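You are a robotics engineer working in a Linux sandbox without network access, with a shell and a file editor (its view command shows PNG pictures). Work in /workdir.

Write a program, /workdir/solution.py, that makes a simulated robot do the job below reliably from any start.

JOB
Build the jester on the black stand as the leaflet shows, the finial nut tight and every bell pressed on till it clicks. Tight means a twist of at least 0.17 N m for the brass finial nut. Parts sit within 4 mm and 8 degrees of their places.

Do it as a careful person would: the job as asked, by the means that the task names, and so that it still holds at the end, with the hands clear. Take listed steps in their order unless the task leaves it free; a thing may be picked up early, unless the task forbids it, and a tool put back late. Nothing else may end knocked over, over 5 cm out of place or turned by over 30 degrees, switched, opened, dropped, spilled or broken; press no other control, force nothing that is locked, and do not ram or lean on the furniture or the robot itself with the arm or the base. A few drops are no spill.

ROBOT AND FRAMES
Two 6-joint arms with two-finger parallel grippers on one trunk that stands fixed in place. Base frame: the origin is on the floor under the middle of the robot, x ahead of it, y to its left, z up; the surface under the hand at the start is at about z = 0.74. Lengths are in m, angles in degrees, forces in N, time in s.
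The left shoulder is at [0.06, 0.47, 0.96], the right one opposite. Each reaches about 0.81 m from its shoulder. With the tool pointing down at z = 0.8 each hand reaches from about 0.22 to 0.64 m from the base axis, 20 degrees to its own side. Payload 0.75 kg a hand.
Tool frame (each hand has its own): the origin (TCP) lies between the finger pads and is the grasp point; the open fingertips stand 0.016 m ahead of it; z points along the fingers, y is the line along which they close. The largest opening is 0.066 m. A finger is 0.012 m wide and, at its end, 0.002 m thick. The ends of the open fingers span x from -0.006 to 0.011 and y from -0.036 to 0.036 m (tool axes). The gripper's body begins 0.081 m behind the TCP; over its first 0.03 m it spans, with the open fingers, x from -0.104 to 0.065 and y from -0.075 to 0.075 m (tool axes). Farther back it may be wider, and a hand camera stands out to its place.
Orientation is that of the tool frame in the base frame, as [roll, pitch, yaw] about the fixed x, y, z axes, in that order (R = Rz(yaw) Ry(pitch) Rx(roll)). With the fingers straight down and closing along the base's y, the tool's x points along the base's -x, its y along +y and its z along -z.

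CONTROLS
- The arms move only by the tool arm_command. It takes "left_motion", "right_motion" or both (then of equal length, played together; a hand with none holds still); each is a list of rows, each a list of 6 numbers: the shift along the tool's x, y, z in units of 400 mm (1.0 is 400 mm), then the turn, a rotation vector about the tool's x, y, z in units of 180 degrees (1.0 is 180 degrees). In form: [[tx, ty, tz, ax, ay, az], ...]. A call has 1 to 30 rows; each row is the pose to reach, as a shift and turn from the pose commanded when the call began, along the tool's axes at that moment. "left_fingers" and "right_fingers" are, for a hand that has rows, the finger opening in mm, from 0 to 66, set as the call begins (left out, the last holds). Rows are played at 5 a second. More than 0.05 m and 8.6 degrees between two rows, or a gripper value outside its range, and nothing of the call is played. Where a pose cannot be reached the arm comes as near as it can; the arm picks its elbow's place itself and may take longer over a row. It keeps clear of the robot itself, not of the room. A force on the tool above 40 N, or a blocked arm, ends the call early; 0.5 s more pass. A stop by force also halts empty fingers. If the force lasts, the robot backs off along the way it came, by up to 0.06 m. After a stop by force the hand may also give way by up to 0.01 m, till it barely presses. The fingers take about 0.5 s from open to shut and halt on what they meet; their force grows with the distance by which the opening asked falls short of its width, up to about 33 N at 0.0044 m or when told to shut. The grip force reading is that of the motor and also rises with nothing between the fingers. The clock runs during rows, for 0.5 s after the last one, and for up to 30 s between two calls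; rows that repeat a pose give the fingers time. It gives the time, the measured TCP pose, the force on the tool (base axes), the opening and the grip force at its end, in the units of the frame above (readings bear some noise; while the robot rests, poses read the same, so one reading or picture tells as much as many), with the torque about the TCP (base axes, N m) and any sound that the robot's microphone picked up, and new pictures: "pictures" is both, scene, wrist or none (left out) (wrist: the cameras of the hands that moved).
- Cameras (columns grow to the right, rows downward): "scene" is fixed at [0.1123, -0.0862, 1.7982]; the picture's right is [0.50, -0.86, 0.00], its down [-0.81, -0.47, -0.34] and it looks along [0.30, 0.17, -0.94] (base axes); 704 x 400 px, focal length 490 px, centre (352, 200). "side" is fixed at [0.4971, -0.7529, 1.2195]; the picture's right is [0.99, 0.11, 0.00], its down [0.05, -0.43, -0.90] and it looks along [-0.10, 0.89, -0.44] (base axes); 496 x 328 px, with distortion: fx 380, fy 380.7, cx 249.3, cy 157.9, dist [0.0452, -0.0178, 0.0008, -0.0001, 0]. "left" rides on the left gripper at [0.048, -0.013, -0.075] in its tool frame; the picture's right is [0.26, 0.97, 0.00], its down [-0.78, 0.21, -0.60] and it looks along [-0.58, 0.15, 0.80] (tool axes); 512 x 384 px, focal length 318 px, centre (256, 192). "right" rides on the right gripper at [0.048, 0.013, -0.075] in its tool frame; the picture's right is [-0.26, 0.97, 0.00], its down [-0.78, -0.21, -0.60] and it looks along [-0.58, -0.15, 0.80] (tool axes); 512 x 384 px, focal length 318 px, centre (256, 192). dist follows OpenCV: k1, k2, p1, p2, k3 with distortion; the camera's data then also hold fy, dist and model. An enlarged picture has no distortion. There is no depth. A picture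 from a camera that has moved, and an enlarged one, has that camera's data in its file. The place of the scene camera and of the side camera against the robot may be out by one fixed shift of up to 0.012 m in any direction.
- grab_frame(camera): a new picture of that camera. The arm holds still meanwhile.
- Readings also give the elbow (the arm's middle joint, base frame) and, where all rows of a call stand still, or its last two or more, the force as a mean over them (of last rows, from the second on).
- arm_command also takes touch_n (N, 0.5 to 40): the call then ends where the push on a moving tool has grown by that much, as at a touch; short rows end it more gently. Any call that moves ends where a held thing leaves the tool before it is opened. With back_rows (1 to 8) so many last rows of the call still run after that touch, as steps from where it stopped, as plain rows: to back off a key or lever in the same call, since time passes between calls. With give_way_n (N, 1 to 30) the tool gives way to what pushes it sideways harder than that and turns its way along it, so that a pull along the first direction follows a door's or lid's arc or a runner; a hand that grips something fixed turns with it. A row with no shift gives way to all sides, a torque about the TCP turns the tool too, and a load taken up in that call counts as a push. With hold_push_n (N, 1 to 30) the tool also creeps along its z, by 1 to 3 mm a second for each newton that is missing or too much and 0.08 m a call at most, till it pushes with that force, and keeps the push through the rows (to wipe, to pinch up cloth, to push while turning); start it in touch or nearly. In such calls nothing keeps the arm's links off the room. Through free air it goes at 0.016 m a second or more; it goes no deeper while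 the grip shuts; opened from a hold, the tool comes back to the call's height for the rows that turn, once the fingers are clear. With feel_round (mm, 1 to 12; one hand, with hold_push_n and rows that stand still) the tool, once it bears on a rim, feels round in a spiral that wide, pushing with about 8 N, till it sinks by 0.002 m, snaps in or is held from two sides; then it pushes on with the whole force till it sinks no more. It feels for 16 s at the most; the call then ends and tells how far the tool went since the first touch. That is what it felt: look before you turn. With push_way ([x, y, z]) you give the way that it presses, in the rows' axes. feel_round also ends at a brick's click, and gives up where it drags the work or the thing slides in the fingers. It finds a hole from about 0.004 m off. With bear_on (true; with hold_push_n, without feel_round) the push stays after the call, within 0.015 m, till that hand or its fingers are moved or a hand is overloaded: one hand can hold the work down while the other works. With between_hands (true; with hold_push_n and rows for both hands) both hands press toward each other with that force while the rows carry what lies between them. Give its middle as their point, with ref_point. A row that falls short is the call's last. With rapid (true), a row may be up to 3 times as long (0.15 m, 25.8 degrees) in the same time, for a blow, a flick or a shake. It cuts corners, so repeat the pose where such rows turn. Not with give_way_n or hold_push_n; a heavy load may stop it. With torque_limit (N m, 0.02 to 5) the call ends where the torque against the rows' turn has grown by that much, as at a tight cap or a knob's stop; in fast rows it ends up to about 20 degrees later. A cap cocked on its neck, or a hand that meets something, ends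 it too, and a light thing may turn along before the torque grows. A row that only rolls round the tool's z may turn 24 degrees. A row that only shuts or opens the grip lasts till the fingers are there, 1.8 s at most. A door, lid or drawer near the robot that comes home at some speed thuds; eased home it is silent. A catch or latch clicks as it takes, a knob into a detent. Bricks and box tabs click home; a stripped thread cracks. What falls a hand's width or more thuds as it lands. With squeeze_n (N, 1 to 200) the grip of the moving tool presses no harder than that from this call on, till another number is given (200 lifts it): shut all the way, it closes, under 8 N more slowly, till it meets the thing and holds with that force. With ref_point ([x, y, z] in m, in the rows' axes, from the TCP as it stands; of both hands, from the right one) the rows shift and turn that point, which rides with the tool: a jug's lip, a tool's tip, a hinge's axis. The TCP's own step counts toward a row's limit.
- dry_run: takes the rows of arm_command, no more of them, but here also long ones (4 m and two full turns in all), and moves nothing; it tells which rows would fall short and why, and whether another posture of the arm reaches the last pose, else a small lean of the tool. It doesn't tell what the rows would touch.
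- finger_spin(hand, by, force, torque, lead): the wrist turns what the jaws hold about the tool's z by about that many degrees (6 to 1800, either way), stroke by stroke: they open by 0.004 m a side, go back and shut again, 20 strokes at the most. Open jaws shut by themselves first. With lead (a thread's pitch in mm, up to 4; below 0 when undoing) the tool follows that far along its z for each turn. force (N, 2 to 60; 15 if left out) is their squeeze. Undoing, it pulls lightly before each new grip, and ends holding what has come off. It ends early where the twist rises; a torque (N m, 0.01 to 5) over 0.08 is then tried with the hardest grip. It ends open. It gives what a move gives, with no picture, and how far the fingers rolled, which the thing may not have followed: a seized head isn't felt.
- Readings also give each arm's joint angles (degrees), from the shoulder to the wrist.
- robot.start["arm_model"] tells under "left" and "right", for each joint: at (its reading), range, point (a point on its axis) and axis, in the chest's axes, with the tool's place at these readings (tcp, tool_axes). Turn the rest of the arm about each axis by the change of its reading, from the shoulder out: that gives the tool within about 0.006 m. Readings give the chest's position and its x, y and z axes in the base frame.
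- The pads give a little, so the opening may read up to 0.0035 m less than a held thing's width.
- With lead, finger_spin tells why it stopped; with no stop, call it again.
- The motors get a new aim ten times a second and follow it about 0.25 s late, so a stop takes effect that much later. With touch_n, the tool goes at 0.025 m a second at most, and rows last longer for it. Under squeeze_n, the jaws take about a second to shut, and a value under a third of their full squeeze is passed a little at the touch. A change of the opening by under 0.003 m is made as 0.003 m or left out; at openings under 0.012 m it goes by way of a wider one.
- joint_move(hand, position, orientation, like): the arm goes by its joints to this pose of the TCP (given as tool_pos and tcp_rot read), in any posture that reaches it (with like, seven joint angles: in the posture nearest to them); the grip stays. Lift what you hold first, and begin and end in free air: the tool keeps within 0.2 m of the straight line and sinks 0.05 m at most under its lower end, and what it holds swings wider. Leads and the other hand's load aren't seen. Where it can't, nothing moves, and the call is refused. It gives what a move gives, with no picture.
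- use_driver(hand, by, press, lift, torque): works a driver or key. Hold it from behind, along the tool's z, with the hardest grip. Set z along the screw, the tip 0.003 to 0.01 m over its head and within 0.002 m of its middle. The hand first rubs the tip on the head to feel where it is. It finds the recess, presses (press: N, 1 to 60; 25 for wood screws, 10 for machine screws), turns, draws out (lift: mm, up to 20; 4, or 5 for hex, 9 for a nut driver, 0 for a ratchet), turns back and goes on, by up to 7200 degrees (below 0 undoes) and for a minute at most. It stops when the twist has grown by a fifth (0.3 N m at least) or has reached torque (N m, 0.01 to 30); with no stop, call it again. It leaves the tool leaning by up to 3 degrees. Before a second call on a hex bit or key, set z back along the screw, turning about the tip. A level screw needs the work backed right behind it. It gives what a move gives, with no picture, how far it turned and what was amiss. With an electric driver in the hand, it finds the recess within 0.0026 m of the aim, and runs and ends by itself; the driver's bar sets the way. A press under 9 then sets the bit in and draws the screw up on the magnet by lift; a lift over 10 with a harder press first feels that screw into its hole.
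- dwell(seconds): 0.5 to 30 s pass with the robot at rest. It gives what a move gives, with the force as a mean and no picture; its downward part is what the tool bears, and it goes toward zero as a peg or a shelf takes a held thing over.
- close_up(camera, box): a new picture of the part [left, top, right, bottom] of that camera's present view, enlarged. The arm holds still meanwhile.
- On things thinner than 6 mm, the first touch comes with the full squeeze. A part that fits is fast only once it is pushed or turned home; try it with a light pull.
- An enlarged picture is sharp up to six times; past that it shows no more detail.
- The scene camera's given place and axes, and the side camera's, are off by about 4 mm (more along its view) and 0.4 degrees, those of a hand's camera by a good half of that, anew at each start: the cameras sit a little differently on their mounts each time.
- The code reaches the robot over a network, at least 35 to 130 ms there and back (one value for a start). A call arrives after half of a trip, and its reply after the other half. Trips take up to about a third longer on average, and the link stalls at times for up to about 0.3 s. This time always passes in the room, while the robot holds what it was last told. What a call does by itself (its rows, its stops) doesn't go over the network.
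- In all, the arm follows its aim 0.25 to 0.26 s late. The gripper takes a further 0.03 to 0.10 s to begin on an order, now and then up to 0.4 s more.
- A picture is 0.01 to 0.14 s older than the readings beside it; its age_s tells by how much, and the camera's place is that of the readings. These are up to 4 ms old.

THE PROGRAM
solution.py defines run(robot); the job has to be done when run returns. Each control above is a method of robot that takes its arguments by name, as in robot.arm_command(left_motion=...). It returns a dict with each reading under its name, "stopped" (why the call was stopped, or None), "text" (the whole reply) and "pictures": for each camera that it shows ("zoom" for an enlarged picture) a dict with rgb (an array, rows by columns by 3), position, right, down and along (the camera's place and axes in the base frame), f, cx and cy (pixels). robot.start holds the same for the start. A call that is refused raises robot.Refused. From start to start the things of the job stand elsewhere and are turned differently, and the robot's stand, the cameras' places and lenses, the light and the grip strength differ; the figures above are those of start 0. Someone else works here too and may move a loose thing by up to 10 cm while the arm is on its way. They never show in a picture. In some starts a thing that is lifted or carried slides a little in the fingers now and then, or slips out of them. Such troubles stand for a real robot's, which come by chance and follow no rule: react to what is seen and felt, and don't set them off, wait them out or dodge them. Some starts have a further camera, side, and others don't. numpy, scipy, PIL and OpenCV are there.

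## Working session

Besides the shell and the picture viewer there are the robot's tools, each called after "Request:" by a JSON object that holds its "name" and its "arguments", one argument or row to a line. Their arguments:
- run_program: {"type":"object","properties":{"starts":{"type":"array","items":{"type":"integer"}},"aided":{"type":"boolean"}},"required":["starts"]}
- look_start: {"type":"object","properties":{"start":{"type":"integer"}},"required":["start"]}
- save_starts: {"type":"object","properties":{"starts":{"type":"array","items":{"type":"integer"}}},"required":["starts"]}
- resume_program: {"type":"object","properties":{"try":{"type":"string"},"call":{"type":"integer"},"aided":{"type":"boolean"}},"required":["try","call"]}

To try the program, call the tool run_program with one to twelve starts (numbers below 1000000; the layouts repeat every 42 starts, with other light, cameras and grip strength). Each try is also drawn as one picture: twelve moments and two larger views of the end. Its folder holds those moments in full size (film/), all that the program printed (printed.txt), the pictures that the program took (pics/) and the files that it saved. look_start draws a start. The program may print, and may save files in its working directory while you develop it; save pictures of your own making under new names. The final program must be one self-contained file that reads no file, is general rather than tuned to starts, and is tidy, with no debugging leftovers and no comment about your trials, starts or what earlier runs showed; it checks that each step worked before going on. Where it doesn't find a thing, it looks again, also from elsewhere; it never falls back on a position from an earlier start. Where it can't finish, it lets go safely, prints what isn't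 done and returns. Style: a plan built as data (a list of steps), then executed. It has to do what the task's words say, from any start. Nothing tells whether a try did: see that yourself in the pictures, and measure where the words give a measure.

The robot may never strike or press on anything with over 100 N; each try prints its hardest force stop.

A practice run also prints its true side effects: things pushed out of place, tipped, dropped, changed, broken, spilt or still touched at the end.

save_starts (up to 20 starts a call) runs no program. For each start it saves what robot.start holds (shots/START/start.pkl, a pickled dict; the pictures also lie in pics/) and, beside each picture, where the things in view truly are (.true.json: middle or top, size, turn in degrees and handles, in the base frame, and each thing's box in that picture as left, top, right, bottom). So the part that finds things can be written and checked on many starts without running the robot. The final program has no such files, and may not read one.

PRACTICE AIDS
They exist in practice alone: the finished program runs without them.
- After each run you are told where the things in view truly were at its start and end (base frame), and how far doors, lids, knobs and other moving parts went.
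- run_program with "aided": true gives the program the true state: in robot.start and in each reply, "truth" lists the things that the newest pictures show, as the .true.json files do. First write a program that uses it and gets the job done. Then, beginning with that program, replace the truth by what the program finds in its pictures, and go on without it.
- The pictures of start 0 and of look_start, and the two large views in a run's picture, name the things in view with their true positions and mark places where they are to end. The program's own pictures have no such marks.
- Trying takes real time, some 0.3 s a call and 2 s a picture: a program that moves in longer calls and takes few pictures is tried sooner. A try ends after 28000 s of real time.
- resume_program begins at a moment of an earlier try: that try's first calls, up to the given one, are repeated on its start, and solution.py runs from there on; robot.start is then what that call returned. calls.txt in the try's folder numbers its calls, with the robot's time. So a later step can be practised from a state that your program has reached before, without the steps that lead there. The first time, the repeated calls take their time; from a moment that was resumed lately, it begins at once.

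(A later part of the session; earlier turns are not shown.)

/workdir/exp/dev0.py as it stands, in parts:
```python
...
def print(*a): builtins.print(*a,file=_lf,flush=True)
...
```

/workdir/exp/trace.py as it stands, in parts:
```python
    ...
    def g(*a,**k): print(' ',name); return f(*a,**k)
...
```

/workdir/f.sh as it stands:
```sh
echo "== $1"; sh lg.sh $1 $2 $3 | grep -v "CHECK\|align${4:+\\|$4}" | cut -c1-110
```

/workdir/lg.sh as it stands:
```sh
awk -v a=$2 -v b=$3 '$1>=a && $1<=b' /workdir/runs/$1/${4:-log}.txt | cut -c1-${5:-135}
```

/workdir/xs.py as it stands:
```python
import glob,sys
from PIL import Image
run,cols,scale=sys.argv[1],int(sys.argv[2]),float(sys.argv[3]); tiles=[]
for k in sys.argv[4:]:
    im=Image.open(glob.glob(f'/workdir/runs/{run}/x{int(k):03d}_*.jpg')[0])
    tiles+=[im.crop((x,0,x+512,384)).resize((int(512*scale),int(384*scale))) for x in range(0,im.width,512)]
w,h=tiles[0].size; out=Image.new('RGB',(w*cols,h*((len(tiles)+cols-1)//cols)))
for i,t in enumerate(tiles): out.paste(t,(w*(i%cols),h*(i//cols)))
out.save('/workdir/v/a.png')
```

```bash
cd /workdir && sh f.sh 038_start44 235 325 | cut -c1-120; sh f.sh 038_start43 1500 1665 'inspect\|follow_host\|sight_host' | cut -c1-120
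```

```text
== 038_start44
 236    grip2 0.41 [0.1 -0.0 -0.0 0.8 -1.4 1.6] w 17.3 #40
 236    take_bearings ruff 0.06 [1.0 -0.9 0.9 0.0 -0.0 0.0] #41
 236    take_bearings ruff 0.28 [-0.1 -1.5 10.6 -0.7 1.3 1.4] #42
 236    bearings [0.8 2.1 1.6] slip 4 vantages 1
 241     press 6 [0.5 -1.2 4.8] F [4.2 0.4 8.0]
 242     press 11 [0.3 0.1 1.5] F [6.9 -0.6 12.7]
 242    sink [0.5 -1.3 9.0] -> [0.3 0.1 1.5] False F [6.9 -0.6 12.7] lean 42
 246    grip1 0.39 [0.2 -0.0 0.0 -0.7 1.9 3.3] w 17.3 #43
 248    grip2 0.42 [0.1 -0.1 0.0 0.5 -0.8 -0.5] w 17.3 #44
 248    take_bearings ruff 0.19 [-1.9 -0.7 2.2 0.0 0.0 -1.7] #45
 248    take_bearings ruff 0.41 [1.7 0.8 3.0 0.7 -2.6 0.1] #46
 248    bearings [0.2 0.1 -0.1] slip 6 vantages 1
 255     press 6 [0.1 -0.8 7.5] F [10.8 -1.1 11.9]
 256     press 11 [-0.1 -0.8 6.6] F [11.0 -2.5 15.9]
 256    sink [-0.0 -0.4 13.1] -> [-0.1 -0.8 6.6] False F [11.0 -2.5 15.9] lean 44
 260    grip1 0.38 [-0.4 0.0 -0.3 0.1 3.7 -3.2] w 17.3 #47
 262    grip2 0.40 [0.1 0.0 -0.1 0.0 -1.2 0.9] w 17.3 #48
 262    take_bearings ruff 0.08 [-0.9 -0.7 1.0 0.0 -0.0 -1.0] #49
 262    take_bearings ruff 0.37 [-0.5 0.5 10.8 -0.1 0.9 0.5] #50
 262    bearings [0.2 0.2 -0.1] slip 5 vantages 1
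 269     press 6 [1.1 0.4 6.1] F [6.3 -0.9 9.9]
 270     press 11 [1.2 0.8 4.8] F [7.8 -2.2 13.5]
 270    sink [1.0 0.6 9.3] -> [1.2 0.8 4.8] False F [7.8 -2.2 13.5] lean 45
 274    grip1 0.38 [-0.1 -0.1 -0.0 0.1 1.2 0.1] w 17.3 #51
 276    grip2 0.40 [0.1 0.0 0.0 0.1 -0.3 0.3] w 17.3 #52
 276    take_bearings ruff 0.09 [-2.8 -1.4 -1.3 0.0 -0.0 -1.1] #53
 276    take_bearings ruff 0.29 [-0.3 1.5 7.6 -0.4 -0.1 -0.0] #54
 276    bearings [1.2 1.4 0.9] slip 6 vantages 1
 283     press 6 [0.4 3.0 6.4] F [10.6 -2.9 8.1]
 284     press 11 [0.1 3.3 3.8] F [13.4 -4.9 11.9]
 284    sink [0.2 2.7 7.8] -> [0.1 3.3 3.8] False F [13.4 -4.9 11.9] lean 46
 288    grip1 0.38 [-0.2 -0.0 -0.2 -0.1 2.0 -0.1] w 17.3 #55
 290    grip2 0.38 [0.1 0.0 -0.0 0.1 -1.0 0.3] w 17.3 #56
 290    take_bearings ruff 0.07 [0.4 -1.3 -0.2 -0.0 -0.0 -0.5] #57
 290    take_bearings ruff 0.24 [0.7 -0.4 6.3 -0.6 0.8 1.1] #58
 290    bearings [-0.2 4.2 2.3] slip 7 vantages 1
 297     press 6 [4.1 -0.2 6.9] F [-7.5 6.2 12.0]
 298     press 11 [4.1 0.4 4.8] F [5.4 1.1 19.2]
 298    sink [3.1 -0.7 10.9] -> [4.1 0.4 4.8] False F [5.4 1.1 19.2] lean 48
 302    grip1 0.39 [-0.1 -0.0 -0.5 -0.6 2.7 0.4] w 17.3 #59
 304    grip2 0.41 [0.1 -0.1 -0.1 0.2 -1.3 0.5] w 17.3 #60
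 304    take_bearings ruff 0.10 [-0.7 -0.6 1.9 0.0 -0.0 -0.1] #61
 304    take_bearings ruff 0.17 [-0.7 3.4 8.6 1.0 1.6 -3.4] #62
 304    bearings [4.1 2.3 10.0] slip 8 vantages 1
 315    grip1 0.28 [0.1 -0.2 -1.0 6.4 30.6 -6.2] w 17.3 #63
 320    take_bearings ruff 0.05 [1.3 0.3 0.5 0.0 -0.0 0.1] #64
 320    take_bearings ruff 0.05 [-0.8 -0.8 3.0 -0.2 0.2 0.2] #65
 320 Setback: the ruff has moved
 320   free_hands
 325    grip1 0.25 [-0.3 -0.0 0.2 -0.5 -2.8 0.7] w 17.3 #66
 325   set_down
== 038_start43
1510   take right gold bell cost 1.8 w 17/27 lean 38 tilt 0 [-0.0 -0.0 11.2]
1516    close_on gold bell 0.46 [-0.1 0.1 0.0 1.0 0.5 0.0] #240
1524    shut w 15.3 [0.3 -0.0 0.3]
1527    grip1 0.57 [-0.6 0.0 0.7 -1.2 1.5 -0.9] w 15.3 #241
1534    grip1 0.60 [-0.1 -0.0 0.3 -0.4 0.1 -0.5] w 15.3 #242
1539    grip2 0.53 [-0.0 -0.0 -0.1 -0.4 -0.6 -1.4] w 15.3 #243
1539    take_bearings green horn 0.39 [1.3 0.8 -1.5 0.0 -0.0 0.3] #244
1539    bearings [-1.3 -1.3 16.5] slip 1 vantages 1
1542    sink [0.2 -0.3 7.6] -> [0.3 0.2 1.8] True F [14.7 12.8 2.0] lean 37
1543    grip1 0.56 [0.1 0.1 -0.1 -0.2 0.8 0.2] w 15.3 #245
1545    grip2 0.48 [-0.0 0.0 -0.1 0.1 -0.9 -0.4] w 15.3 #246
1545    take_bearings green horn 0.33 [0.3 -0.3 0.3 -0.0 0.0 0.1] #247
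1545    bearings [-0.1 0.1 1.4] slip 1 vantages 1
1546     push [-3.0 -0.6 -7.0] [-2.7 -2.2 0.9] F [14.3 10.7 6.8]
1547     push [-4.3 -0.8 -10.0] [-0.5 -0.8 0.1] F [14.2 10.0 10.1]
1548    grip1 0.57 [0.0 -0.0 -0.0 -0.2 0.7 0.4] w 15.3 #248
1549     push [-5.6 -1.0 -13.0] [-1.0 -0.8 0.8] F [15.3 9.9 12.3]
1550    grip1 0.57 [-0.0 -0.0 0.1 0.1 0.1 0.2] w 15.3 #249
1551     push [-6.9 -1.3 -16.0] [-0.3 -0.7 -0.2] F [16.5 9.1 15.0]
1552    grip1 0.55 [-0.3 -0.0 0.1 0.4 -2.3 0.6] w 15.3 #250
1553     push [-8.1 -1.5 -19.0] [-1.3 -0.8 -1.3] F [16.4 8.5 17.2]
1554    grip1 0.55 [-1.0 0.1 -1.4 2.8 -3.2 3.8] w 15.3 #251
1555     push [-3.3 -1.3 -17.0] [-0.1 0.0 -1.0] F [9.6 2.8 13.5]
1556    grip1 0.53 [-0.5 0.0 -0.4 -2.8 3.3 -4.0] w 15.3 #252
1560    grip1 0.62 [-0.7 -0.1 0.8 0.8 -3.2 1.0] w 15.3 #253
1562    grip2 0.54 [-0.0 -0.0 0.0 0.3 -0.6 -0.4] w 15.3 #254
1562    take_bearings green horn 0.40 [-0.8 -0.0 -0.1 -0.0 -0.0 0.4] #255
1562    bearings [-3.7 -5.6 14.8] slip 6 vantages 1
1570     press 6 [0.4 0.8 4.1] F [10.1 7.7 5.4]
1571     press 11 [1.0 -1.2 4.0] F [10.1 7.1 9.2]
1571    sink [1.0 0.2 17.5] -> [1.0 -1.2 4.0] False F [10.1 7.1 9.2] lean 32
1575    grip1 0.63 [-0.1 0.0 0.1 -0.2 0.6 0.8] w 15.3 #256
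1577    grip2 0.52 [-0.0 -0.0 -0.0 -0.0 -0.4 -0.7] w 15.3 #257
1577    take_bearings green horn 0.14 [-1.7 -1.6 0.2 0.0 0.0 -0.5] #258
1577    bearings [2.4 -4.4 9.2] slip 6 vantages 1
1584     press 6 [-2.3 -0.2 2.1] F [8.0 6.4 3.2]
1585     press 11 [-2.1 -4.1 2.5] F [6.3 3.8 5.9]
1585    sink [-1.4 1.0 8.3] -> [-2.1 -4.1 2.5] False F [6.3 3.8 5.9] lean 31
1589    grip1 0.61 [-0.1 0.0 0.1 0.1 -0.7 0.8] w 15.3 #259
1591    grip2 0.53 [0.0 -0.0 -0.0 0.0 -0.5 -0.6] w 15.3 #260
1591    take_bearings green horn 0.14 [1.8 0.6 0.6 -0.0 0.0 0.1] #261
1591    bearings [-0.6 -7.3 9.5] slip 7 vantages 1
1591 Setback: the right arm does not reach there
1591   free_hands
1596    grip1 0.57 [-2.2 0.1 0.3 2.6 -64.5 2.7] w 15.3 #262
1596   set_down
1607 FIT gold bell t 3064 real 3185
1625   take right gold bell cost 2.8 w 17/27 lean 29 tilt 2 [-0.1 0.0 11.4]
1630    close_on gold bell 0.68 [-0.2 -0.5 -0.0 -0.1 -0.5 0.2] #266
1636    shut w 15.3 [0.1 -0.0 -0.3]
1639    grip1 0.65 [0.0 0.2 -0.5 30.1 0.7 28.2] w 15.3 #267
1646    grip1 0.57 [-0.1 -0.1 0.5 0.2 2.2 0.7] w 15.3 #268
1651    grip2 0.52 [0.0 -0.0 -0.1 1.3 -1.4 1.5] w 15.3 #269
1651    take_bearings green horn 0.41 [0.5 0.8 -0.7 -0.0 -0.0 -0.1] #270
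1651    bearings [-1.3 -1.0 14.6] slip 1 vantages 1
1653    sink [-0.0 -0.2 8.2] -> [0.5 -0.7 1.4] True F [2.0 2.7 4.0] lean 46
1654    grip1 0.56 [0.1 0.0 -0.2 0.1 1.0 -0.2] w 15.3 #271
1656    grip2 0.50 [0.1 -0.0 -0.3 0.7 -1.1 1.0] w 15.3 #272
1656    take_bearings green horn 0.40 [0.6 -0.4 -0.1 0.0 0.0 -0.3] #273
1656    bearings [-0.3 -0.4 1.1] slip 1 vantages 1
1657     push [-3.0 -0.5 -7.0] [0.0 -0.7 -0.1] F [8.5 5.1 12.4]
1658     push [-4.2 -0.7 -10.0] [-0.4 -0.7 -2.3] F [12.6 7.5 17.0]
1659    grip1 0.54 [-1.3 0.0 -2.1 2.0 -5.7 1.8] w 15.4 #274
1660     push [-5.5 -0.9 -13.0] [-1.4 -0.4 -2.7] F [10.5 5.3 17.7]
1661    grip1 0.47 [-1.5 -0.2 -3.6 4.4 0.4 2.0] w 15.3 #275
1662    >> 1662 heard: thud
1662     push [-6.8 -1.2 -16.0] [-4.6 -0.4 -9.8] F [10.3 5.0 19.6]
1663    grip1 0.03 [0.0 0.0 0.0 0.0 -0.0 0.0] w 9.2 #276
1663 Setback: the gold bell is not made out in the fingers
1663   free_hands
1664    >> 1664 stopped in row 1 (right hand): the held thing left the tool; the commanded pose is now the mea
1664 Setback: the left arm was stopped: stopped in row 1 (right hand): the held thing left the tool; the comma
1664   free_hands
```

```bash
cd /workdir && cat q11.py; python3 q11.py 'runs/038*' | cut -c1-260; python3 q11.py 'runs/037*' | cut -c1-260
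```

```text
import glob,re,sys
for d in sorted(sum((glob.glob(p) for p in sys.argv[1:]),[])):
    L=open(d+'/log.txt').read().split('\n'); out=[]; cur=None; heard=False
    for l in L:
        if ' FIT ' in l or 'Done' in l:
            if cur: out.append(cur)
            cur=('S:' if 'silver' in l else 'G:') if ' FIT ' in l and 'bell' in l else None; last=0
        if cur is None: continue
        m=re.search(r'push \[(\S+) (\S+) (\S+)\]',l)
        if m:
            f=-float(m.group(3))
            if heard: cur+='%.0f!'%f; heard=False; last=0
            else: last=f
        elif 'heard' in l and 'snap' in l: heard=True
        elif heard and '>>' not in l: cur+='(%s)!'%' '.join(l.split()[1:3])[:9]; heard=False; last=0
        if ' sink ' in l:
            if last: cur+='%.0f/'%last; last=0
            if 'False' in l: cur+='x'
    print(d[5:].replace('start',''),' '.join(out))
038_11 S:10! S:13! S:16! S:10! G:10! G:16! G:13! G:13!
038_12 S:16! S:13! S:13! S:16! G: G:13! G:13! G:10! G:10!
038_13 S:13! S:10! S:10! S:16! G:17! G:13! G:13! G:17/22!
038_15 S:13! S:16! S:10! S:10! G:10! G: G:16! G:10! G:16!
038_17 S: S:16! S:10! S:10! S:10!
038_18 S:10! S:16! S:16! S:16! G:10! G:22! G:13! G:(press 11)!
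038_19 S:16! S:13! S:10! S:16! G:19! G:10! G:16! G:17/13!
038_3 S:10! S:19! S:10! S:10! G: G:10! G:19! G:13! G:7!
038_43 S:10! S:16! S:10! S:13! G:17/xx G: G: G:x G: G:10! G:13! G:13! G: G: G: G: G: G:
038_44 S:17/xxxxxxx S: S: S: S: S: S: S: S: S: S:
038_7 S: S:17/ S:17! S:19! S:10! S:16! G:10! G:16! G:10! G:10!
038_9 S:16! S:7! S:10! S:10! G:16! G:13! G:10! G:10!
037_0 S: S:10! S:10! S:16! S:10! G: G:19! G:10! G: G:17/20/x23! G: G:10!
037_12 S:17! S:16! S: S:16! S: S:16!
037_13 S:16! S:10! S:10! S:16! G:22! G: G:10! G:13! G:13!
037_14 S:16! S:10! S:19! S:7! G: G:10! G:19! G:10! G:7!
037_15 S:10! S:19! S:10! S:10! G:10! G:16! G:10! G:13!
037_16 S:13! S:13! S:13! S:13! G:7! G: G:13! G:16! G:7!
037_4 S:16! S:16! S:16! S:10! G:10! G:17/x20/x25! G:13! G:7!
037_43 S:10! S:13! S:10! S:13!
037_48 S:16! S:10! S:13! S:10! G:13! G:10! G:17/23! G:10!
037_5 S:17! S:17/22! S:10! S:13! G:16! G:19! G:19! G:17!
037_50 S:10! S:16! S:16! S:10! G:7! G:10! G:10! G:17/10!
037_7 S:16! S: S:16! S:10! S: S:13!
```

```bash
cd /workdir && python3 xs.py 038_start43 2 0.75 246 247 272 273 251 274 275 276
```

```text
(no output)
```

View /workdir/v/a.png

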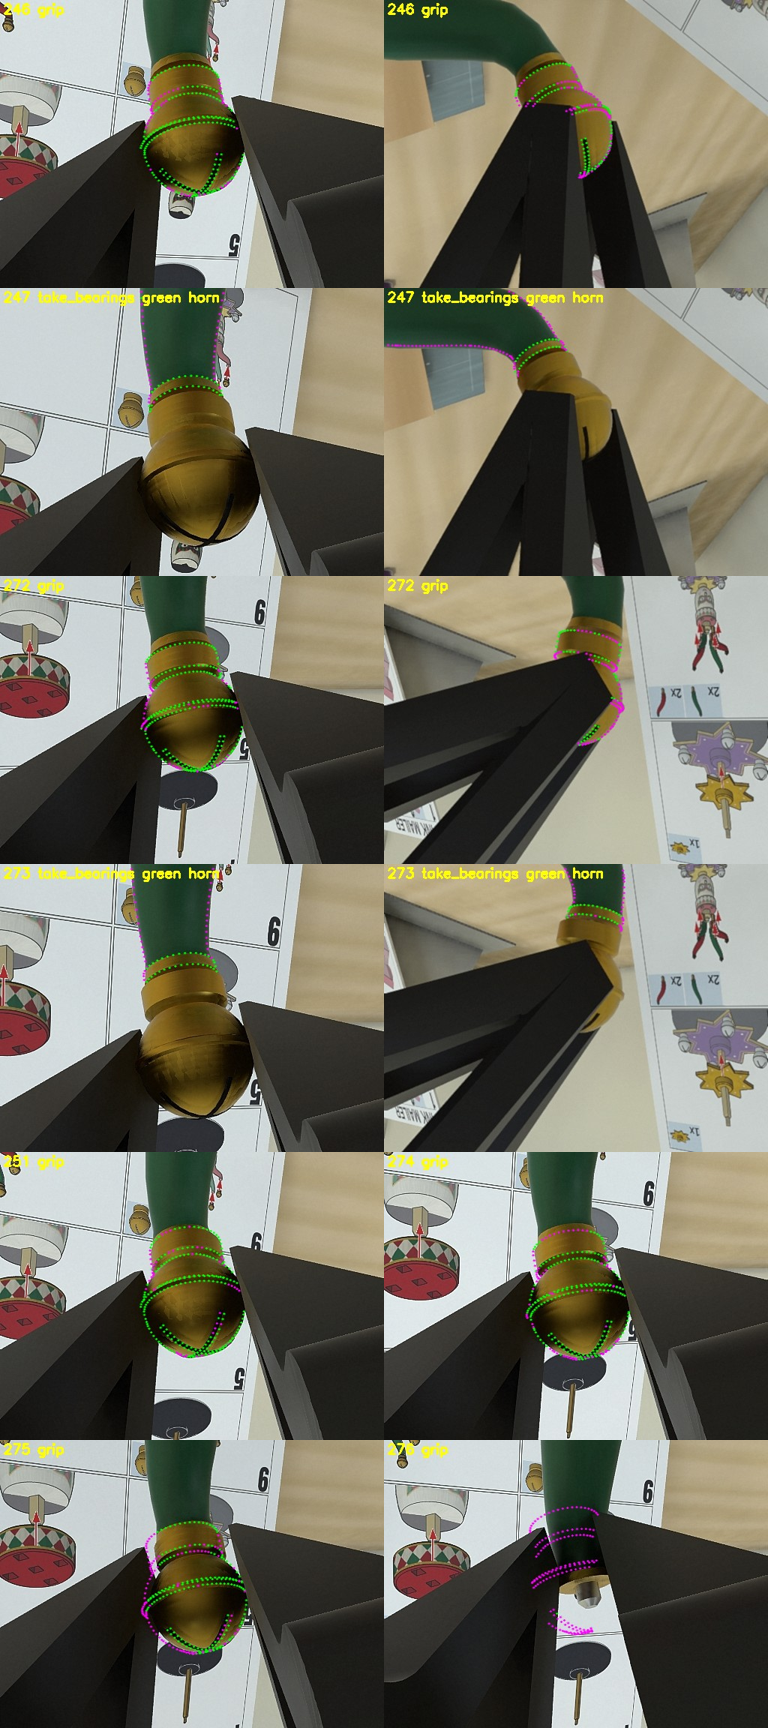

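```bash
cd /workdir && cat > q12.py <<'E'
import glob,re,sys
for d in sorted(sum((glob.glob(p) for p in sys.argv[1:]),[])):
    L=open(d+'/log.txt').read().split('\n'); cur=None; bear=''; kind=''; sink=''
    def flush(res):
        global cur
        if cur and (res=='fail' or cur['f']>=17): print(d[5:].replace('start',''),cur['n'],kind,cur['b'],cur['s'],'last',cur['f'],res,'tool',[round(x,1) for x in cur['m']],'grip',[round(x,1) for x in cur['g']])
        cur=None
    heard=False
    for l in L:
        if ' FIT ' in l: flush('fail'); kind=l.split()[2]
        m=re.search(r'push \[(\S+) (\S+) (\S+)\] \[(.*?)\]',l)
        if 'heard' in l and 'snap' in l: heard=True; continue
        if m:
            if not cur: cur=dict(n=l.split()[0],b=bear,s=sink,m=[0]*3,g=[0]*6)
            cur['f']=-float(m.group(3)); cur['m']=[a+float(b) for a,b in zip(cur['m'],m.group(4).split())]; cur['k']=int(l.split()[0])
            if heard: flush('click')
        heard=False
        m=re.search(r'grip1 \S+ \[(.*?)\]',l)
        if m and cur and int(l.split()[0])==cur['k']+1: cur['g']=[a+float(b) for a,b in zip(cur['g'],m.group(1).split())]
        if ' bearings' in l: flush('fail'); bear=re.search(r'\[.*slip \d+',l).group(0)
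        if ' sink ' in l: sink=l.split('->')[1].split(']')[0]+'] '+l[l.index('lean'):]
E
python3 q12.py 'runs/037*' 'runs/038*'; sh f.sh 038_start44 205 236 | cut -c1-120
```

```text
037_0 1511 gold [-0.4 0.4 1.1] slip 1  [0.4 -0.6 0.9] lean 21 last 19.0 click tool [-3.7, 2.4, -5.4] grip [-1.4, -0.2, -2.8, 1.1, -6.4, 3.4]
037_0 1714 gold [1.2 0.3 0.4] slip 1  [1.0 -0.7 1.2] lean 3 last 17.0 fail tool [2.5, 4.6, 1.5] grip [-0.1, 0.0, -0.1, 0.1, -0.2, 0.0]
037_0 1740 gold [0.3 0.7 0.8] slip 1  [-0.5 1.0 0.1] lean 3 last 20.0 fail tool [2.4, 6.4, 1.4] grip [0.0, 0.0, 0.0, 0.2, -0.7, 0.1]
037_0 1778 gold [0.2 0.8 1.0] slip 1  [-1.0 0.2 0.5] lean 3 last 23.0 click tool [3.3, 6.0, 0.9] grip [0.0, 0.0, -0.1, 0.5, -0.5, 0.0]
037_12 183 silver [0.2 -0.3 0.7] slip 0  [0.7 -0.2 1.0] lean 44 last 17.0 click tool [-0.4, -2.4, -10.4] grip [2.0, -0.3, 1.5, -0.6, -0.2, -1.0]
037_13 1656 gold [0.3 0.3 0.7] slip 2  [0.3 0.4 0.9] lean 16 last 22.0 click tool [-3.0, -1.5, -3.2] grip [0.0, 0.0, 0.0, 0.1, 0.0, 0.0]
037_14 315 silver [0.2 -0.3 1.2] slip 4  [0.5 0.0 0.7] lean 45 last 19.0 click tool [0.1, -1.1, -12.5] grip [-1.8, -0.6, -2.2, -63.5, -4.4, -58.7]
037_14 1667 gold [-0.3 0.1 1.5] slip 1  [0.1 0.0 0.8] lean 21 last 19.0 click tool [-5.8, 5.3, -3.1] grip [-0.2, 0.0, 0.1, -0.5, -1.5, 0.5]
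037_15 250 silver [0.3 -0.4 1.5] slip 0  [-0.2 -0.1 0.2] lean 14 last 19.0 click tool [-0.8, 1.1, -7.0] grip [-0.2, 0.1, 0.2, -0.4, -0.7, 0.0]
037_4 1342 gold [-0.5 -0.1 1.2] slip 0  [0.0 -0.1 1.0] lean 6 last 17.0 fail tool [-7.8, -3.4, 2.0] grip [-0.4, 0.0, -0.1, 1.2, -4.4, 0.5]
037_4 1382 gold [-0.6 0.4 1.4] slip 4  [0.5 1.1 1.4] lean 3 last 20.0 fail tool [-6.5, -4.1, 1.4] grip [-0.1, -0.1, 0.0, 0.3, -3.1, 0.9]
037_4 1420 gold [-0.6 0.1 1.3] slip 8  [-1.0 -0.0 1.5] lean 3 last 25.0 click tool [-5.9, -3.8, 0.2] grip [-0.3, 0.0, 0.3, 0.0, -1.9, 0.8]
037_48 1392 gold [0.0 0.2 1.2] slip 0  [0.2 0.2 1.8] lean 23 last 17.0 fail tool [1.1, -6.7, -0.2] grip [-0.2, 0.0, 0.0, -1.3, 0.3, 0.1]
037_48 1427 gold [0.4 -0.1 1.0] slip 1  [0.4 -0.2 1.6] lean 23 last 23.0 click tool [2.2, -7.2, -0.3] grip [-0.1, 0.0, 0.0, -1.1, 0.4, 0.7]
037_5 270 silver [0.2 0.5 1.3] slip 2  [0.3 0.2 0.1] lean 51 last 17.0 click tool [-0.9, 0.9, -5.7] grip [0.2, 0.0, -0.7, -3.0, -1.1, 3.1]
037_5 377 silver [-0.5 0.2 2.8] slip 1  [-0.4 0.4 1.0] lean 11 last 17.0 fail tool [1.0, 1.1, -8.9] grip [-0.5, 0.2, -0.5, -1.3, -3.8, -0.8]
037_5 404 silver [-0.2 -0.3 1.1] slip 5  [-0.4 0.7 -0.4] lean 10 last 22.0 click tool [0.9, 0.1, -5.9] grip [-0.1, 0.2, 0.2, -0.7, 0.1, -0.5]
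037_5 1556 gold [-0.5 -0.4 0.5] slip 1  [0.9 -0.3 1.6] lean 14 last 19.0 click tool [-0.2, 4.6, -8.9] grip [-0.6, 0.0, -0.7, -0.7, -2.5, -1.0]
037_5 1624 gold [-0.2 0.2 2.1] slip 2  [-0.6 0.6 2.0] lean 29 last 19.0 click tool [-0.5, -4.4, -5.6] grip [0.0, 0.0, -0.2, 0.2, -0.6, 0.4]
037_5 1690 gold [0.2 -0.2 1.1] slip 1  [0.2 -0.3 1.1] lean 11 last 17.0 click tool [3.4, -1.0, -24.6] grip [0.5, 1.2, -16.6, -25.9, 2.0, -94.6]
037_50 1850 gold [-0.1 -0.5 1.0] slip 1  [0.0 0.1 1.4] lean 8 last 17.0 fail tool [3.6, -4.5, 0.1] grip [0.0, 0.1, -0.3, -1.0, 2.1, -0.2]
038_13 1404 gold [0.1 -0.4 1.8] slip 1  [0.4 -0.2 2.0] lean 17 last 17.0 click tool [-5.0, -1.7, -4.7] grip [0.1, 0.0, 0.1, 0.4, 0.4, -0.2]
038_13 1590 gold [-0.0 -0.5 1.1] slip 4  [-0.1 -0.2 0.8] lean 36 last 17.0 fail tool [-2.9, -7.2, 1.0] grip [-0.2, 0.0, 0.0, -0.6, -2.8, 0.4]
038_13 1614 gold [0.3 -0.4 1.2] slip 0  [1.1 -0.2 1.4] lean 33 last 22.0 click tool [-3.8, -5.6, -0.4] grip [-0.1, 0.0, 0.1, -0.2, -0.9, 0.3]
038_18 1689 gold [0.4 -0.7 1.1] slip 1  [0.8 0.4 1.5] lean 22 last 22.0 click tool [-2.4, -6.3, -0.1] grip [0.0, 0.0, -0.1, -0.2, -0.4, 0.6]
038_19 1433 gold [-0.1 0.0 1.2] slip 1  [-0.2 -0.5 1.5] lean 43 last 19.0 click tool [-4.4, -7.2, -1.1] grip [-0.3, -0.1, 0.5, 0.1, 1.8, 0.2]
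038_19 1634 gold [0.4 -0.3 1.4] slip 4  [0.8 -1.1 1.9] lean 31 last 17.0 fail tool [-0.1, -8.6, -0.3] grip [-0.2, 0.0, 0.1, -1.4, 2.5, -0.2]
038_3 229 silver [-0.4 0.3 2.3] slip 1  [-0.2 0.4 -0.3] lean 18 last 19.0 click tool [0.2, 2.9, -5.9] grip [-0.9, 0.3, 1.0, -0.8, -2.9, -0.4]
038_3 1467 gold [0.2 0.6 0.8] slip 1  [1.0 0.0 1.1] lean 23 last 19.0 click tool [-1.5, -0.9, -21.7] grip [-0.4, -0.1, -6.1, -1.3, 3.9, -3.3]
038_43 1546 gold [-0.1 0.1 1.4] slip 1  [0.3 0.2 1.8] lean 37 last 17.0 fail tool [-5.9, -5.3, -0.7] grip [-1.8, 0.1, -1.6, 0.3, -1.4, 1.0]
038_43 1657 gold [-0.3 -0.4 1.1] slip 1  [0.5 -0.7 1.4] lean 46 last 16.0 fail tool [-6.4, -2.2, -14.9] grip [-2.8, -0.2, -5.7, 6.4, -5.3, 3.8]
038_43 1783 gold [-0.5 0.2 1.7] slip 1  [0.5 0.3 1.9] lean 37 last 17.0 fail tool [-7.3, -5.7, 2.9] grip [0.3, -0.4, -1.4, -0.4, -4.2, -1.1]
038_43 1882 gold [-0.5 -0.0 1.2] slip 1  [-0.9 0.1 1.5] lean 36 last 17.0 fail tool [-6.6, -5.5, -1.6] grip [-3.3, 0.3, -2.8, 2.1, -4.6, 3.5]
038_44 189 silver [0.0 0.2 1.7] slip 1  [-0.5 0.8 0.4] lean 41 last 17.0 fail tool [-1.4, 1.7, -2.9] grip [-0.5, 0.0, 0.3, 0.0, 3.2, -2.2]
038_7 211 silver [0.5 0.0 0.9] slip 1  [0.6 0.5 0.0] lean 45 last 17.0 fail tool [-0.2, -2.5, -5.4] grip [-1.4, 0.0, -1.7, 1.0, -6.3, 2.5]
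038_7 237 silver [0.5 0.0 1.4] slip 5  [1.0 -0.3 1.6] lean 41 last 20.0 fail tool [-1.9, -2.6, -8.0] grip [-3.5, 0.0, -2.5, 0.9, -7.7, 1.2]
038_7 325 silver [0.6 -0.1 2.2] slip 2  [0.9 0.2 2.3] lean 45 last 17.0 click tool [-2.4, -0.7, -10.2] grip [-1.2, 0.2, -6.0, -0.6, 2.4, -1.0]
038_7 400 silver [-0.3 -0.9 1.5] slip 3  [-0.2 -0.3 -0.9] lean 40 last 19.0 click tool [0.1, 0.4, -7.1] grip [-0.7, 0.0, 0.0, 1.7, -5.4, 0.5]
== 038_start44
 205    grip2 0.42 [0.5 -0.1 -0.5 0.5 -3.3 0.6] w 17.3 #32
 205    take_bearings ruff 0.21 [-0.1 -0.5 1.5 0.0 0.0 0.4] #33
 205    take_bearings ruff 0.30 [-1.1 1.6 3.3 -1.6 -0.5 1.4] #34
 205    bearings [0.3 0.6 0.5] slip 5 vantages 1
 212     press 6 [2.4 2.2 7.6] F [3.0 0.1 5.8]
 213     press 11 [2.1 5.2 2.8] F [-1.9 2.8 10.9]
 215     press 6 [2.7 2.4 4.3] F [-10.7 8.3 7.3]
 216     press 11 [2.8 3.5 2.8] F [-2.7 3.8 10.4]
 216    sink [2.2 -0.2 11.9] -> [2.8 3.5 2.8] False F [-2.7 3.8 10.4] lean 38
 220    grip1 0.37 [-1.1 0.2 0.7 -4.3 5.3 -4.9] w 17.3 #35
 222    grip2 0.34 [0.4 -0.0 0.1 0.8 -3.3 0.3] w 17.3 #36
 222    take_bearings ruff 0.13 [0.1 -2.9 1.3 0.0 0.0 0.1] #37
 222    take_bearings ruff 0.31 [1.8 3.6 9.0 1.3 2.3 -0.3] #38
 222    bearings [1.0 1.0 0.2] slip 3 vantages 1
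 229     press 6 [0.6 -0.5 9.1] F [7.3 -0.4 10.1]
 230     press 11 [0.1 1.2 7.1] F [9.8 -2.2 12.9]
 230    sink [0.3 -0.1 12.9] -> [0.1 1.2 7.1] False F [9.8 -2.2 12.9] lean 40
 234    grip1 0.38 [-0.5 0.1 0.2 -3.2 2.7 -3.0] w 17.3 #39
 236    grip2 0.41 [0.1 -0.0 -0.0 0.8 -1.4 1.6] w 17.3 #40
 236    take_bearings ruff 0.06 [1.0 -0.9 0.9 0.0 -0.0 0.0] #41
 236    take_bearings ruff 0.28 [-0.1 -1.5 10.6 -0.7 1.3 1.4] #42
 236    bearings [0.8 2.1 1.6] slip 4 vantages 1
```

```bash
cd /workdir && cat > q13.py <<'E'
import glob,re,sys,numpy as np
for d in sorted(sum((glob.glob(p) for p in sys.argv[2:]),[])):
    L=open(d+'/log.txt').read().split('\n'); cur=None; kind=''; heard=False
    def flush(res):
        global cur
        if cur and kind==sys.argv[1]: print('%-7s'%d[5:].replace('start',''),res,'lean',lean,' '.join(cur['t']))
        cur=None
    for l in L:
        if ' FIT ' in l: flush('fail '); kind=l.split()[2]
        m=re.search(r'push \[(.*?)\] \[(.*?)\]',l)
        if 'heard' in l and 'snap' in l: heard=True; continue
        if m:
            F,mv=[np.array(g.split(),float) for g in m.groups()]
            if not cur: cur=dict(m=0,t=[],r=np.r_[F[:2],0]/np.linalg.norm(F[:2]))
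            cur['m']=cur['m']+mv; cur['t'].append('%.0f:(%.1f %.1f)'%(-F[2],cur['m']@cur['r'],cur['m'][2]))
            if heard: flush('click')
        heard=False
        if ' bearings' in l: flush('fail ')
        if ' sink ' in l: lean=l.split()[-1]
E
python3 q13.py gold 'runs/038*' | sort -k2,2 | awk '{print NF, $0}' | sort -n | cut -d' ' -f2- | cut -c1-130
```

```text
038_3   click lean 16 7:(0.5 -1.4)
038_11  click lean 39 7:(0.0 -1.4) 10:(-1.0 -2.6)
038_12  click lean 16 7:(-0.1 -1.8) 10:(-1.1 -3.4)
038_12  click lean 25 7:(0.1 -1.0) 10:(-0.4 -2.5)
038_15  click lean 15 7:(-1.3 -1.5) 10:(-2.6 -3.0)
038_15  click lean 39 7:(-0.7 -1.0) 10:(-2.4 -2.5)
038_18  click lean 36 7:(0.6 -0.3) 10:(0.6 -1.3)
038_19  click lean 27 7:(-0.7 -1.5) 10:(-0.4 -2.6)
038_3   click lean 37 7:(-1.0 -0.7) 10:(-3.4 -3.4)
038_43  click lean 39 7:(0.6 -0.3) 10:(0.1 -1.8)
038_7   click lean 18 7:(0.0 -0.6) 10:(0.1 -1.7)
038_7   click lean 39 7:(-1.7 -1.2) 10:(-3.8 -3.5)
038_7   click lean 8 7:(-2.5 -2.0) 10:(-3.1 -2.4)
038_9   click lean 14 7:(-2.6 -1.9) 10:(-3.9 -3.1)
038_9   click lean 29 7:(0.1 -1.2) 10:(-0.0 -2.0)
038_11  click lean 10 7:(0.2 0.0) 10:(0.3 -0.4) 13:(0.4 -1.7)
038_11  click lean 7 7:(-1.1 -1.4) 10:(-3.3 -2.8) 13:(-5.1 -4.7)
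038_12  click lean 14 7:(0.1 -0.2) 10:(-1.5 -1.6) 13:(-4.0 -4.8)
038_12  click lean 38 7:(-0.4 -0.9) 10:(-2.9 -2.6) 13:(-4.4 -4.7)
038_13  click lean 24 7:(-0.4 -1.0) 10:(-1.4 -1.6) 13:(-2.1 -3.1)
038_13  click lean 42 7:(0.4 -0.3) 10:(-0.7 -1.7) 13:(-1.7 -3.2)
038_18  click lean 22 7:(-1.9 -1.6) 10:(-2.4 -2.4) 13:(-2.6 -5.8)
038_19  click lean 33 7:(-1.3 -1.2) 10:(-1.8 -1.5) 13:(-2.5 -3.0)
038_3   click lean 8 7:(0.3 -1.6) 10:(-1.1 -2.6) 13:(-3.0 -5.0)
038_43  click lean 24 7:(-0.8 -0.5) 10:(-1.3 -1.2) 13:(-1.2 -3.9)
038_43  click lean 26 7:(0.7 -0.7) 10:(0.2 -1.0) 13:(-1.7 -5.6)
038_9   click lean 32 7:(-0.4 -2.2) 10:(-1.9 -2.7) 13:(-2.5 -4.5)
038_11  click lean 42 7:(0.5 -0.9) 10:(0.4 -1.2) 13:(0.6 -1.4) 16:(0.3 -3.0)
038_15  click lean 16 7:(-0.2 -0.2) 10:(0.0 -0.9) 13:(0.0 -1.1) 16:(-0.7 -2.8)
038_15  click lean 21 7:(-0.3 -2.3) 10:(-1.7 -3.4) 13:(-1.2 -3.8) 16:(-1.0 -5.1)
038_19  click lean 16 7:(0.0 -0.4) 10:(-0.2 -0.5) 13:(-1.0 -0.8) 16:(-2.5 -3.1)
038_43  fail  lean 46 7:(0.1 -0.1) 10:(0.6 -2.4) 13:(2.1 -5.1) 16:(6.7 -14.9)
038_7   click lean 19 7:(-0.3 -0.7) 10:(-0.8 -1.2) 13:(-1.2 -1.9) 16:(-1.1 -4.8)
038_9   click lean 51 7:(-2.1 -1.9) 10:(-2.4 -2.1) 13:(-3.0 -3.3) 16:(-2.3 -6.0)
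038_19  click lean 43 7:(1.3 -0.1) 10:(1.2 -0.3) 13:(2.1 -0.2) 16:(2.9 -0.2) 19:(3.7 -1.1)
038_3   click lean 23 7:(-0.1 -0.3) 10:(-0.6 -1.1) 13:(-1.0 -3.6) 16:(-1.9 -7.5) 19:(-1.4 -21.7)
038_13  click lean 17 7:(0.4 -1.3) 10:(0.7 -1.4) 13:(-0.5 -3.1) 16:(-0.1 -3.1) 19:(-0.2 -3.6) 17:(-0.9 -4.7)
038_13  click lean 33 7:(1.0 -0.1) 10:(2.6 0.4) 13:(3.4 0.5) 16:(4.1 0.6) 19:(4.7 0.6) 22:(4.7 -0.4)
038_13  fail  lean 36 7:(2.1 0.1) 10:(3.5 0.7) 13:(3.5 0.4) 16:(4.5 1.1) 19:(5.1 0.6) 17:(6.5 1.0)
038_18  click lean 22 7:(0.5 0.1) 10:(1.3 0.4) 13:(1.8 0.2) 16:(2.4 0.8) 19:(2.3 0.5) 22:(2.6 -0.1)
038_19  fail  lean 31 7:(0.2 -0.3) 10:(0.2 -0.5) 13:(0.2 -0.4) 16:(-0.3 -0.6) 19:(-0.4 -0.8) 17:(0.8 -0.3)
038_43  fail  lean 36 7:(1.8 0.4) 10:(3.3 1.1) 13:(4.4 1.6) 16:(5.7 1.2) 19:(6.3 -1.3) 17:(7.7 -1.6)
038_43  fail  lean 37 7:(2.3 0.8) 10:(3.6 1.3) 13:(4.7 2.2) 16:(5.8 2.5) 19:(6.2 2.1) 17:(8.3 2.9)
038_43  fail  lean 37 7:(3.1 0.9) 10:(3.7 1.0) 13:(4.9 1.8) 16:(5.3 1.6) 19:(6.7 0.3) 17:(6.8 -0.7)
```

```bash
cd /workdir && for d in runs/038* runs/037*; do n=$(grep -c " look [0-9]" $d/log.txt); [ $n -gt 0 ] && echo $d $n $(grep " look [0-9]" $d/log.txt | sed -n '1p;$p' | sed 's/h .* yaw/yaw/; s/TRUE.*stand/st/; s/#.*//' | tr -s ' '); done; grep " look [0-9]" runs/038_start17/log.txt | cut -c1-130; ls runs/038_start17/pics | wc -l
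```

```text
runs/038_start11 17 681 look 180 lean 0 yaw 132.5 [472.2 70.0 900.2] st -47.0 927 look 180 lean 0 yaw 119.9 [465.3 75.9 893.8] st -58.0
runs/038_start12 16 674 look 180 lean 0 yaw 133.3 [467.5 83.6 900.3] st -47.0 872 look 180 lean 0 yaw 128.6 [466.0 84.7 894.1] st -48.0
runs/038_start13 17 684 look 180 lean 0 yaw 104.3 [394.9 87.8 900.4] st 14.0 909 look 180 lean 0 yaw 100.9 [393.7 89.1 894.2] st 13.0
runs/038_start15 15 687 look 180 lean 0 yaw -44.8 [448.1 88.0 900.5] st -45.0 874 look 180 lean 0 yaw -51.5 [443.1 88.9 894.2] st -50.0
runs/038_start17 27 742 look 97 lean 23 yaw 44.8 [526.4 49.4 900.1] st -46.0 1099 look 97 lean 23 yaw 8.7 [486.4 42.8 893.9] st -80.0
runs/038_start18 30 684 look 97 lean 23 yaw 48.6 [447.9 -0.4 900.5] st 49.0 1134 look 97 lean 23 yaw 44.9 [444.8 -6.9 894.0] st 47.0
runs/038_start19 17 694 look 180 lean 0 yaw 85.5 [436.1 101.0 900.6] st 175.0 932 look 180 lean 0 yaw 82.8 [435.9 101.8 894.2] st 175.0
runs/038_start3 15 646 look 180 lean 0 yaw 157.3 [413.1 71.8 900.5] st -22.0 811 look 180 lean 0 yaw 152.6 [411.7 72.2 894.2] st -25.0
runs/038_start43 27 726 look 97 lean 30 yaw 103.3 [486.8 -23.9 900.2] st -167.0 1072 look 97 lean 30 yaw 100.5 [485.7 -27.3 894.2] st -168.0
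runs/038_start7 18 834 look 180 lean 0 yaw 133.9 [455.9 100.2 900.5] st -47.0 1077 look 180 lean 0 yaw 129.3 [452.7 102.0 893.6] st -49.0
runs/038_start9 23 630 look 135 lean 23 yaw 82.6 [488.5 66.7 900.5] st 172.0 975 look 135 lean 23 yaw 79.3 [481.3 68.4 894.0] st 169.0
runs/037_start0 15 736 look 180 lean 0 yaw -135.5 [475.5 129.9 900.4] st -45.0 896 look 180 lean 0 yaw -141.3 [471.3 132.5 894.3] st -49.0
runs/037_start12 20 714 look 180 lean 0 yaw 133.3 [466.6 84.1 900.4] st -47.0 1001 look 180 lean 0 yaw 117.2 [453.8 88.4 893.9] st -60.0
runs/037_start13 15 673 look 180 lean 0 yaw 104.0 [394.1 87.2 900.5] st 14.0 819 look 180 lean 0 yaw 101.5 [391.1 89.2 894.4] st 11.0
runs/037_start14 21 672 look 135 lean 15 yaw -67.2 [454.9 46.8 899.7] st 23.0 939 look 135 lean 15 yaw -74.2 [446.3 48.5 893.3] st 18.0
runs/037_start15 17 669 look 180 lean 0 yaw -44.5 [448.2 88.4 900.4] st -45.0 910 look 180 lean 0 yaw -54.4 [441.4 93.5 894.0] st -53.0
runs/037_start16 16 707 look 180 lean 0 yaw 137.6 [458.2 180.7 900.4] st -42.0 918 look 180 lean 0 yaw 133.7 [456.6 182.4 894.2] st -43.0
runs/037_start4 15 703 look 180 lean 0 yaw 84.1 [408.3 -88.7 900.5] st 175.0 863 look 180 lean 0 yaw 83.3 [408.8 -88.8 894.4] st 175.0
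runs/037_start43 27 765 look 97 lean 30 yaw 15.3 [486.1 -26.3 900.2] st -165.0 1082 look 97 lean 30 yaw 4.3 [487.9 -37.8 894.0] st -174.0
runs/037_start48 17 635 look 180 lean 0 yaw 90.1 [375.1 78.4 900.3] st 90.0 843 look 180 lean 0 yaw 86.6 [373.0 79.8 893.9] st 89.0
runs/037_start5 16 803 look 180 lean 0 yaw -41.7 [443.6 120.8 900.2] st 138.0 980 look 180 lean 0 yaw -49.3 [440.8 123.4 893.9] st 131.0
runs/037_start50 27 848 look 97 lean 15 yaw 97.9 [470.0 -32.6 900.1] st -82.0 1194 look 97 lean 15 yaw 95.0 [467.0 -42.6 893.9] st -83.0
runs/037_start7 17 710 look 180 lean 0 yaw 134.5 [458.0 100.2 900.4] st -46.0 914 look 180 lean 0 yaw 129.6 [455.2 102.2 894.0] st -49.0
 742    look 97 lean 23 h 6.06 turned 0.0 yaw 44.8 [526.4 49.4 900.1] TRUE nut -93.0 crown -46.0 stand -46.0 #126
 753    look 97 lean 23 h 5.74 turned 3.1 yaw 41.7 [523.1 48.7 899.8] TRUE nut 170.0 crown -49.0 stand -49.0 #128
 765    look 97 lean 23 h 5.50 turned 2.1 yaw 39.5 [520.8 47.8 899.6] TRUE nut 71.0 crown -51.0 stand -51.0 #130
 777    look 97 lean 23 h 5.27 turned 4.2 yaw 35.3 [516.2 46.8 899.3] TRUE nut -24.0 crown -55.0 stand -55.0 #132
 789    look 97 lean 23 h 5.03 turned 2.9 yaw 32.4 [513.7 48.5 899.1] TRUE nut -122.0 crown -58.0 stand -58.0 #134
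 799    look 97 lean 23 h 4.72 turned 0.0 yaw 32.4 [513.8 48.8 898.8] TRUE nut 141.0 crown -58.0 stand -58.0 #136
 811    look 97 lean 23 h 4.52 turned 0.3 yaw 32.1 [513.4 48.9 898.6] TRUE nut 43.0 crown -58.0 stand -58.0 #138
 823    look 97 lean 23 h 4.20 turned 1.3 yaw 30.9 [511.7 48.2 898.3] TRUE nut -55.0 crown -60.0 stand -60.0 #140
 832    look 97 lean 23 h 3.99 turned -0.2 yaw 31.1 [511.5 48.7 898.1] TRUE nut -152.0 crown -59.0 stand -60.0 #142
 844    look 97 lean 23 h 3.51 turned 0.1 yaw 31.0 [511.8 48.8 897.6] TRUE nut 109.0 crown -60.0 stand -60.0 #144
 852    look 97 lean 23 h 3.32 turned 2.5 yaw 28.4 [508.9 48.0 897.4] TRUE nut 11.0 crown -62.0 stand -62.0 #146
 861    look 97 lean 23 h 2.96 turned 0.1 yaw 28.4 [508.7 47.4 897.0] TRUE nut -86.0 crown -62.0 stand -62.0 #148
 873    look 97 lean 23 h 2.76 turned 0.1 yaw 28.3 [508.7 47.5 896.8] TRUE nut 176.0 crown -62.0 stand -62.0 #150
 882    look 97 lean 23 h 2.64 turned 0.3 yaw 28.0 [508.0 47.5 896.7] TRUE nut 77.0 crown -63.0 stand -63.0 #152
 890    look 97 lean 23 h 2.35 turned 0.4 yaw 27.6 [507.6 47.6 896.4] TRUE nut -20.0 crown -63.0 stand -63.0 #154
 902    look 97 lean 23 h 2.06 turned 1.9 yaw 25.7 [505.5 46.7 896.1] TRUE nut -118.0 crown -65.0 stand -65.0 #156
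 911    look 97 lean 23 h 1.81 turned 0.8 yaw 24.9 [504.6 46.7 895.9] TRUE nut 144.0 crown -66.0 stand -66.0 #158
 919    look 97 lean 23 h 1.47 turned 0.4 yaw 24.6 [504.3 46.8 895.5] TRUE nut 47.0 crown -66.0 stand -66.0 #160
 929    look 97 lean 23 h 1.26 turned 0.2 yaw 24.4 [503.7 46.5 895.3] TRUE nut -51.0 crown -66.0 stand -66.0 #162
 941    look 97 lean 23 h 0.83 turned 1.1 yaw 23.2 [502.4 46.7 894.9] TRUE nut -149.0 crown -67.0 stand -67.0 #164
 953    look 97 lean 23 h 0.56 turned -0.1 yaw 23.3 [502.4 46.6 894.6] TRUE nut 114.0 crown -67.0 stand -67.0 #166
 994    look 97 lean 23 h 0.60 turned 4.0 yaw 19.3 [497.9 45.1 894.7] TRUE nut 68.0 crown -71.0 stand -71.0 #168
1016    look 97 lean 23 h 0.38 turned 2.6 yaw 16.7 [494.4 44.5 894.4] TRUE nut 23.0 crown -74.0 stand -74.0 #170
1039    look 97 lean 23 h 0.13 turned 1.5 yaw 15.2 [492.4 44.2 894.2] TRUE nut -23.0 crown -75.0 stand -75.0 #172
1061    look 97 lean 23 h 0.06 turned 0.8 yaw 14.4 [491.2 44.0 894.1] TRUE nut -68.0 crown -76.0 stand -76.0 #174
1083    look 97 lean 23 h -0.01 turned 3.7 yaw 10.6 [488.5 43.3 894.1] TRUE nut -113.0 crown -80.0 stand -78.0 #176
1099    look 97 lean 23 h -0.14 turned 1.9 yaw 8.7 [486.4 42.8 893.9] TRUE nut -132.0 crown -82.0 stand -80.0 #178
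0ls: cannot access 'runs/038_start17/pics': No such file or directory
```

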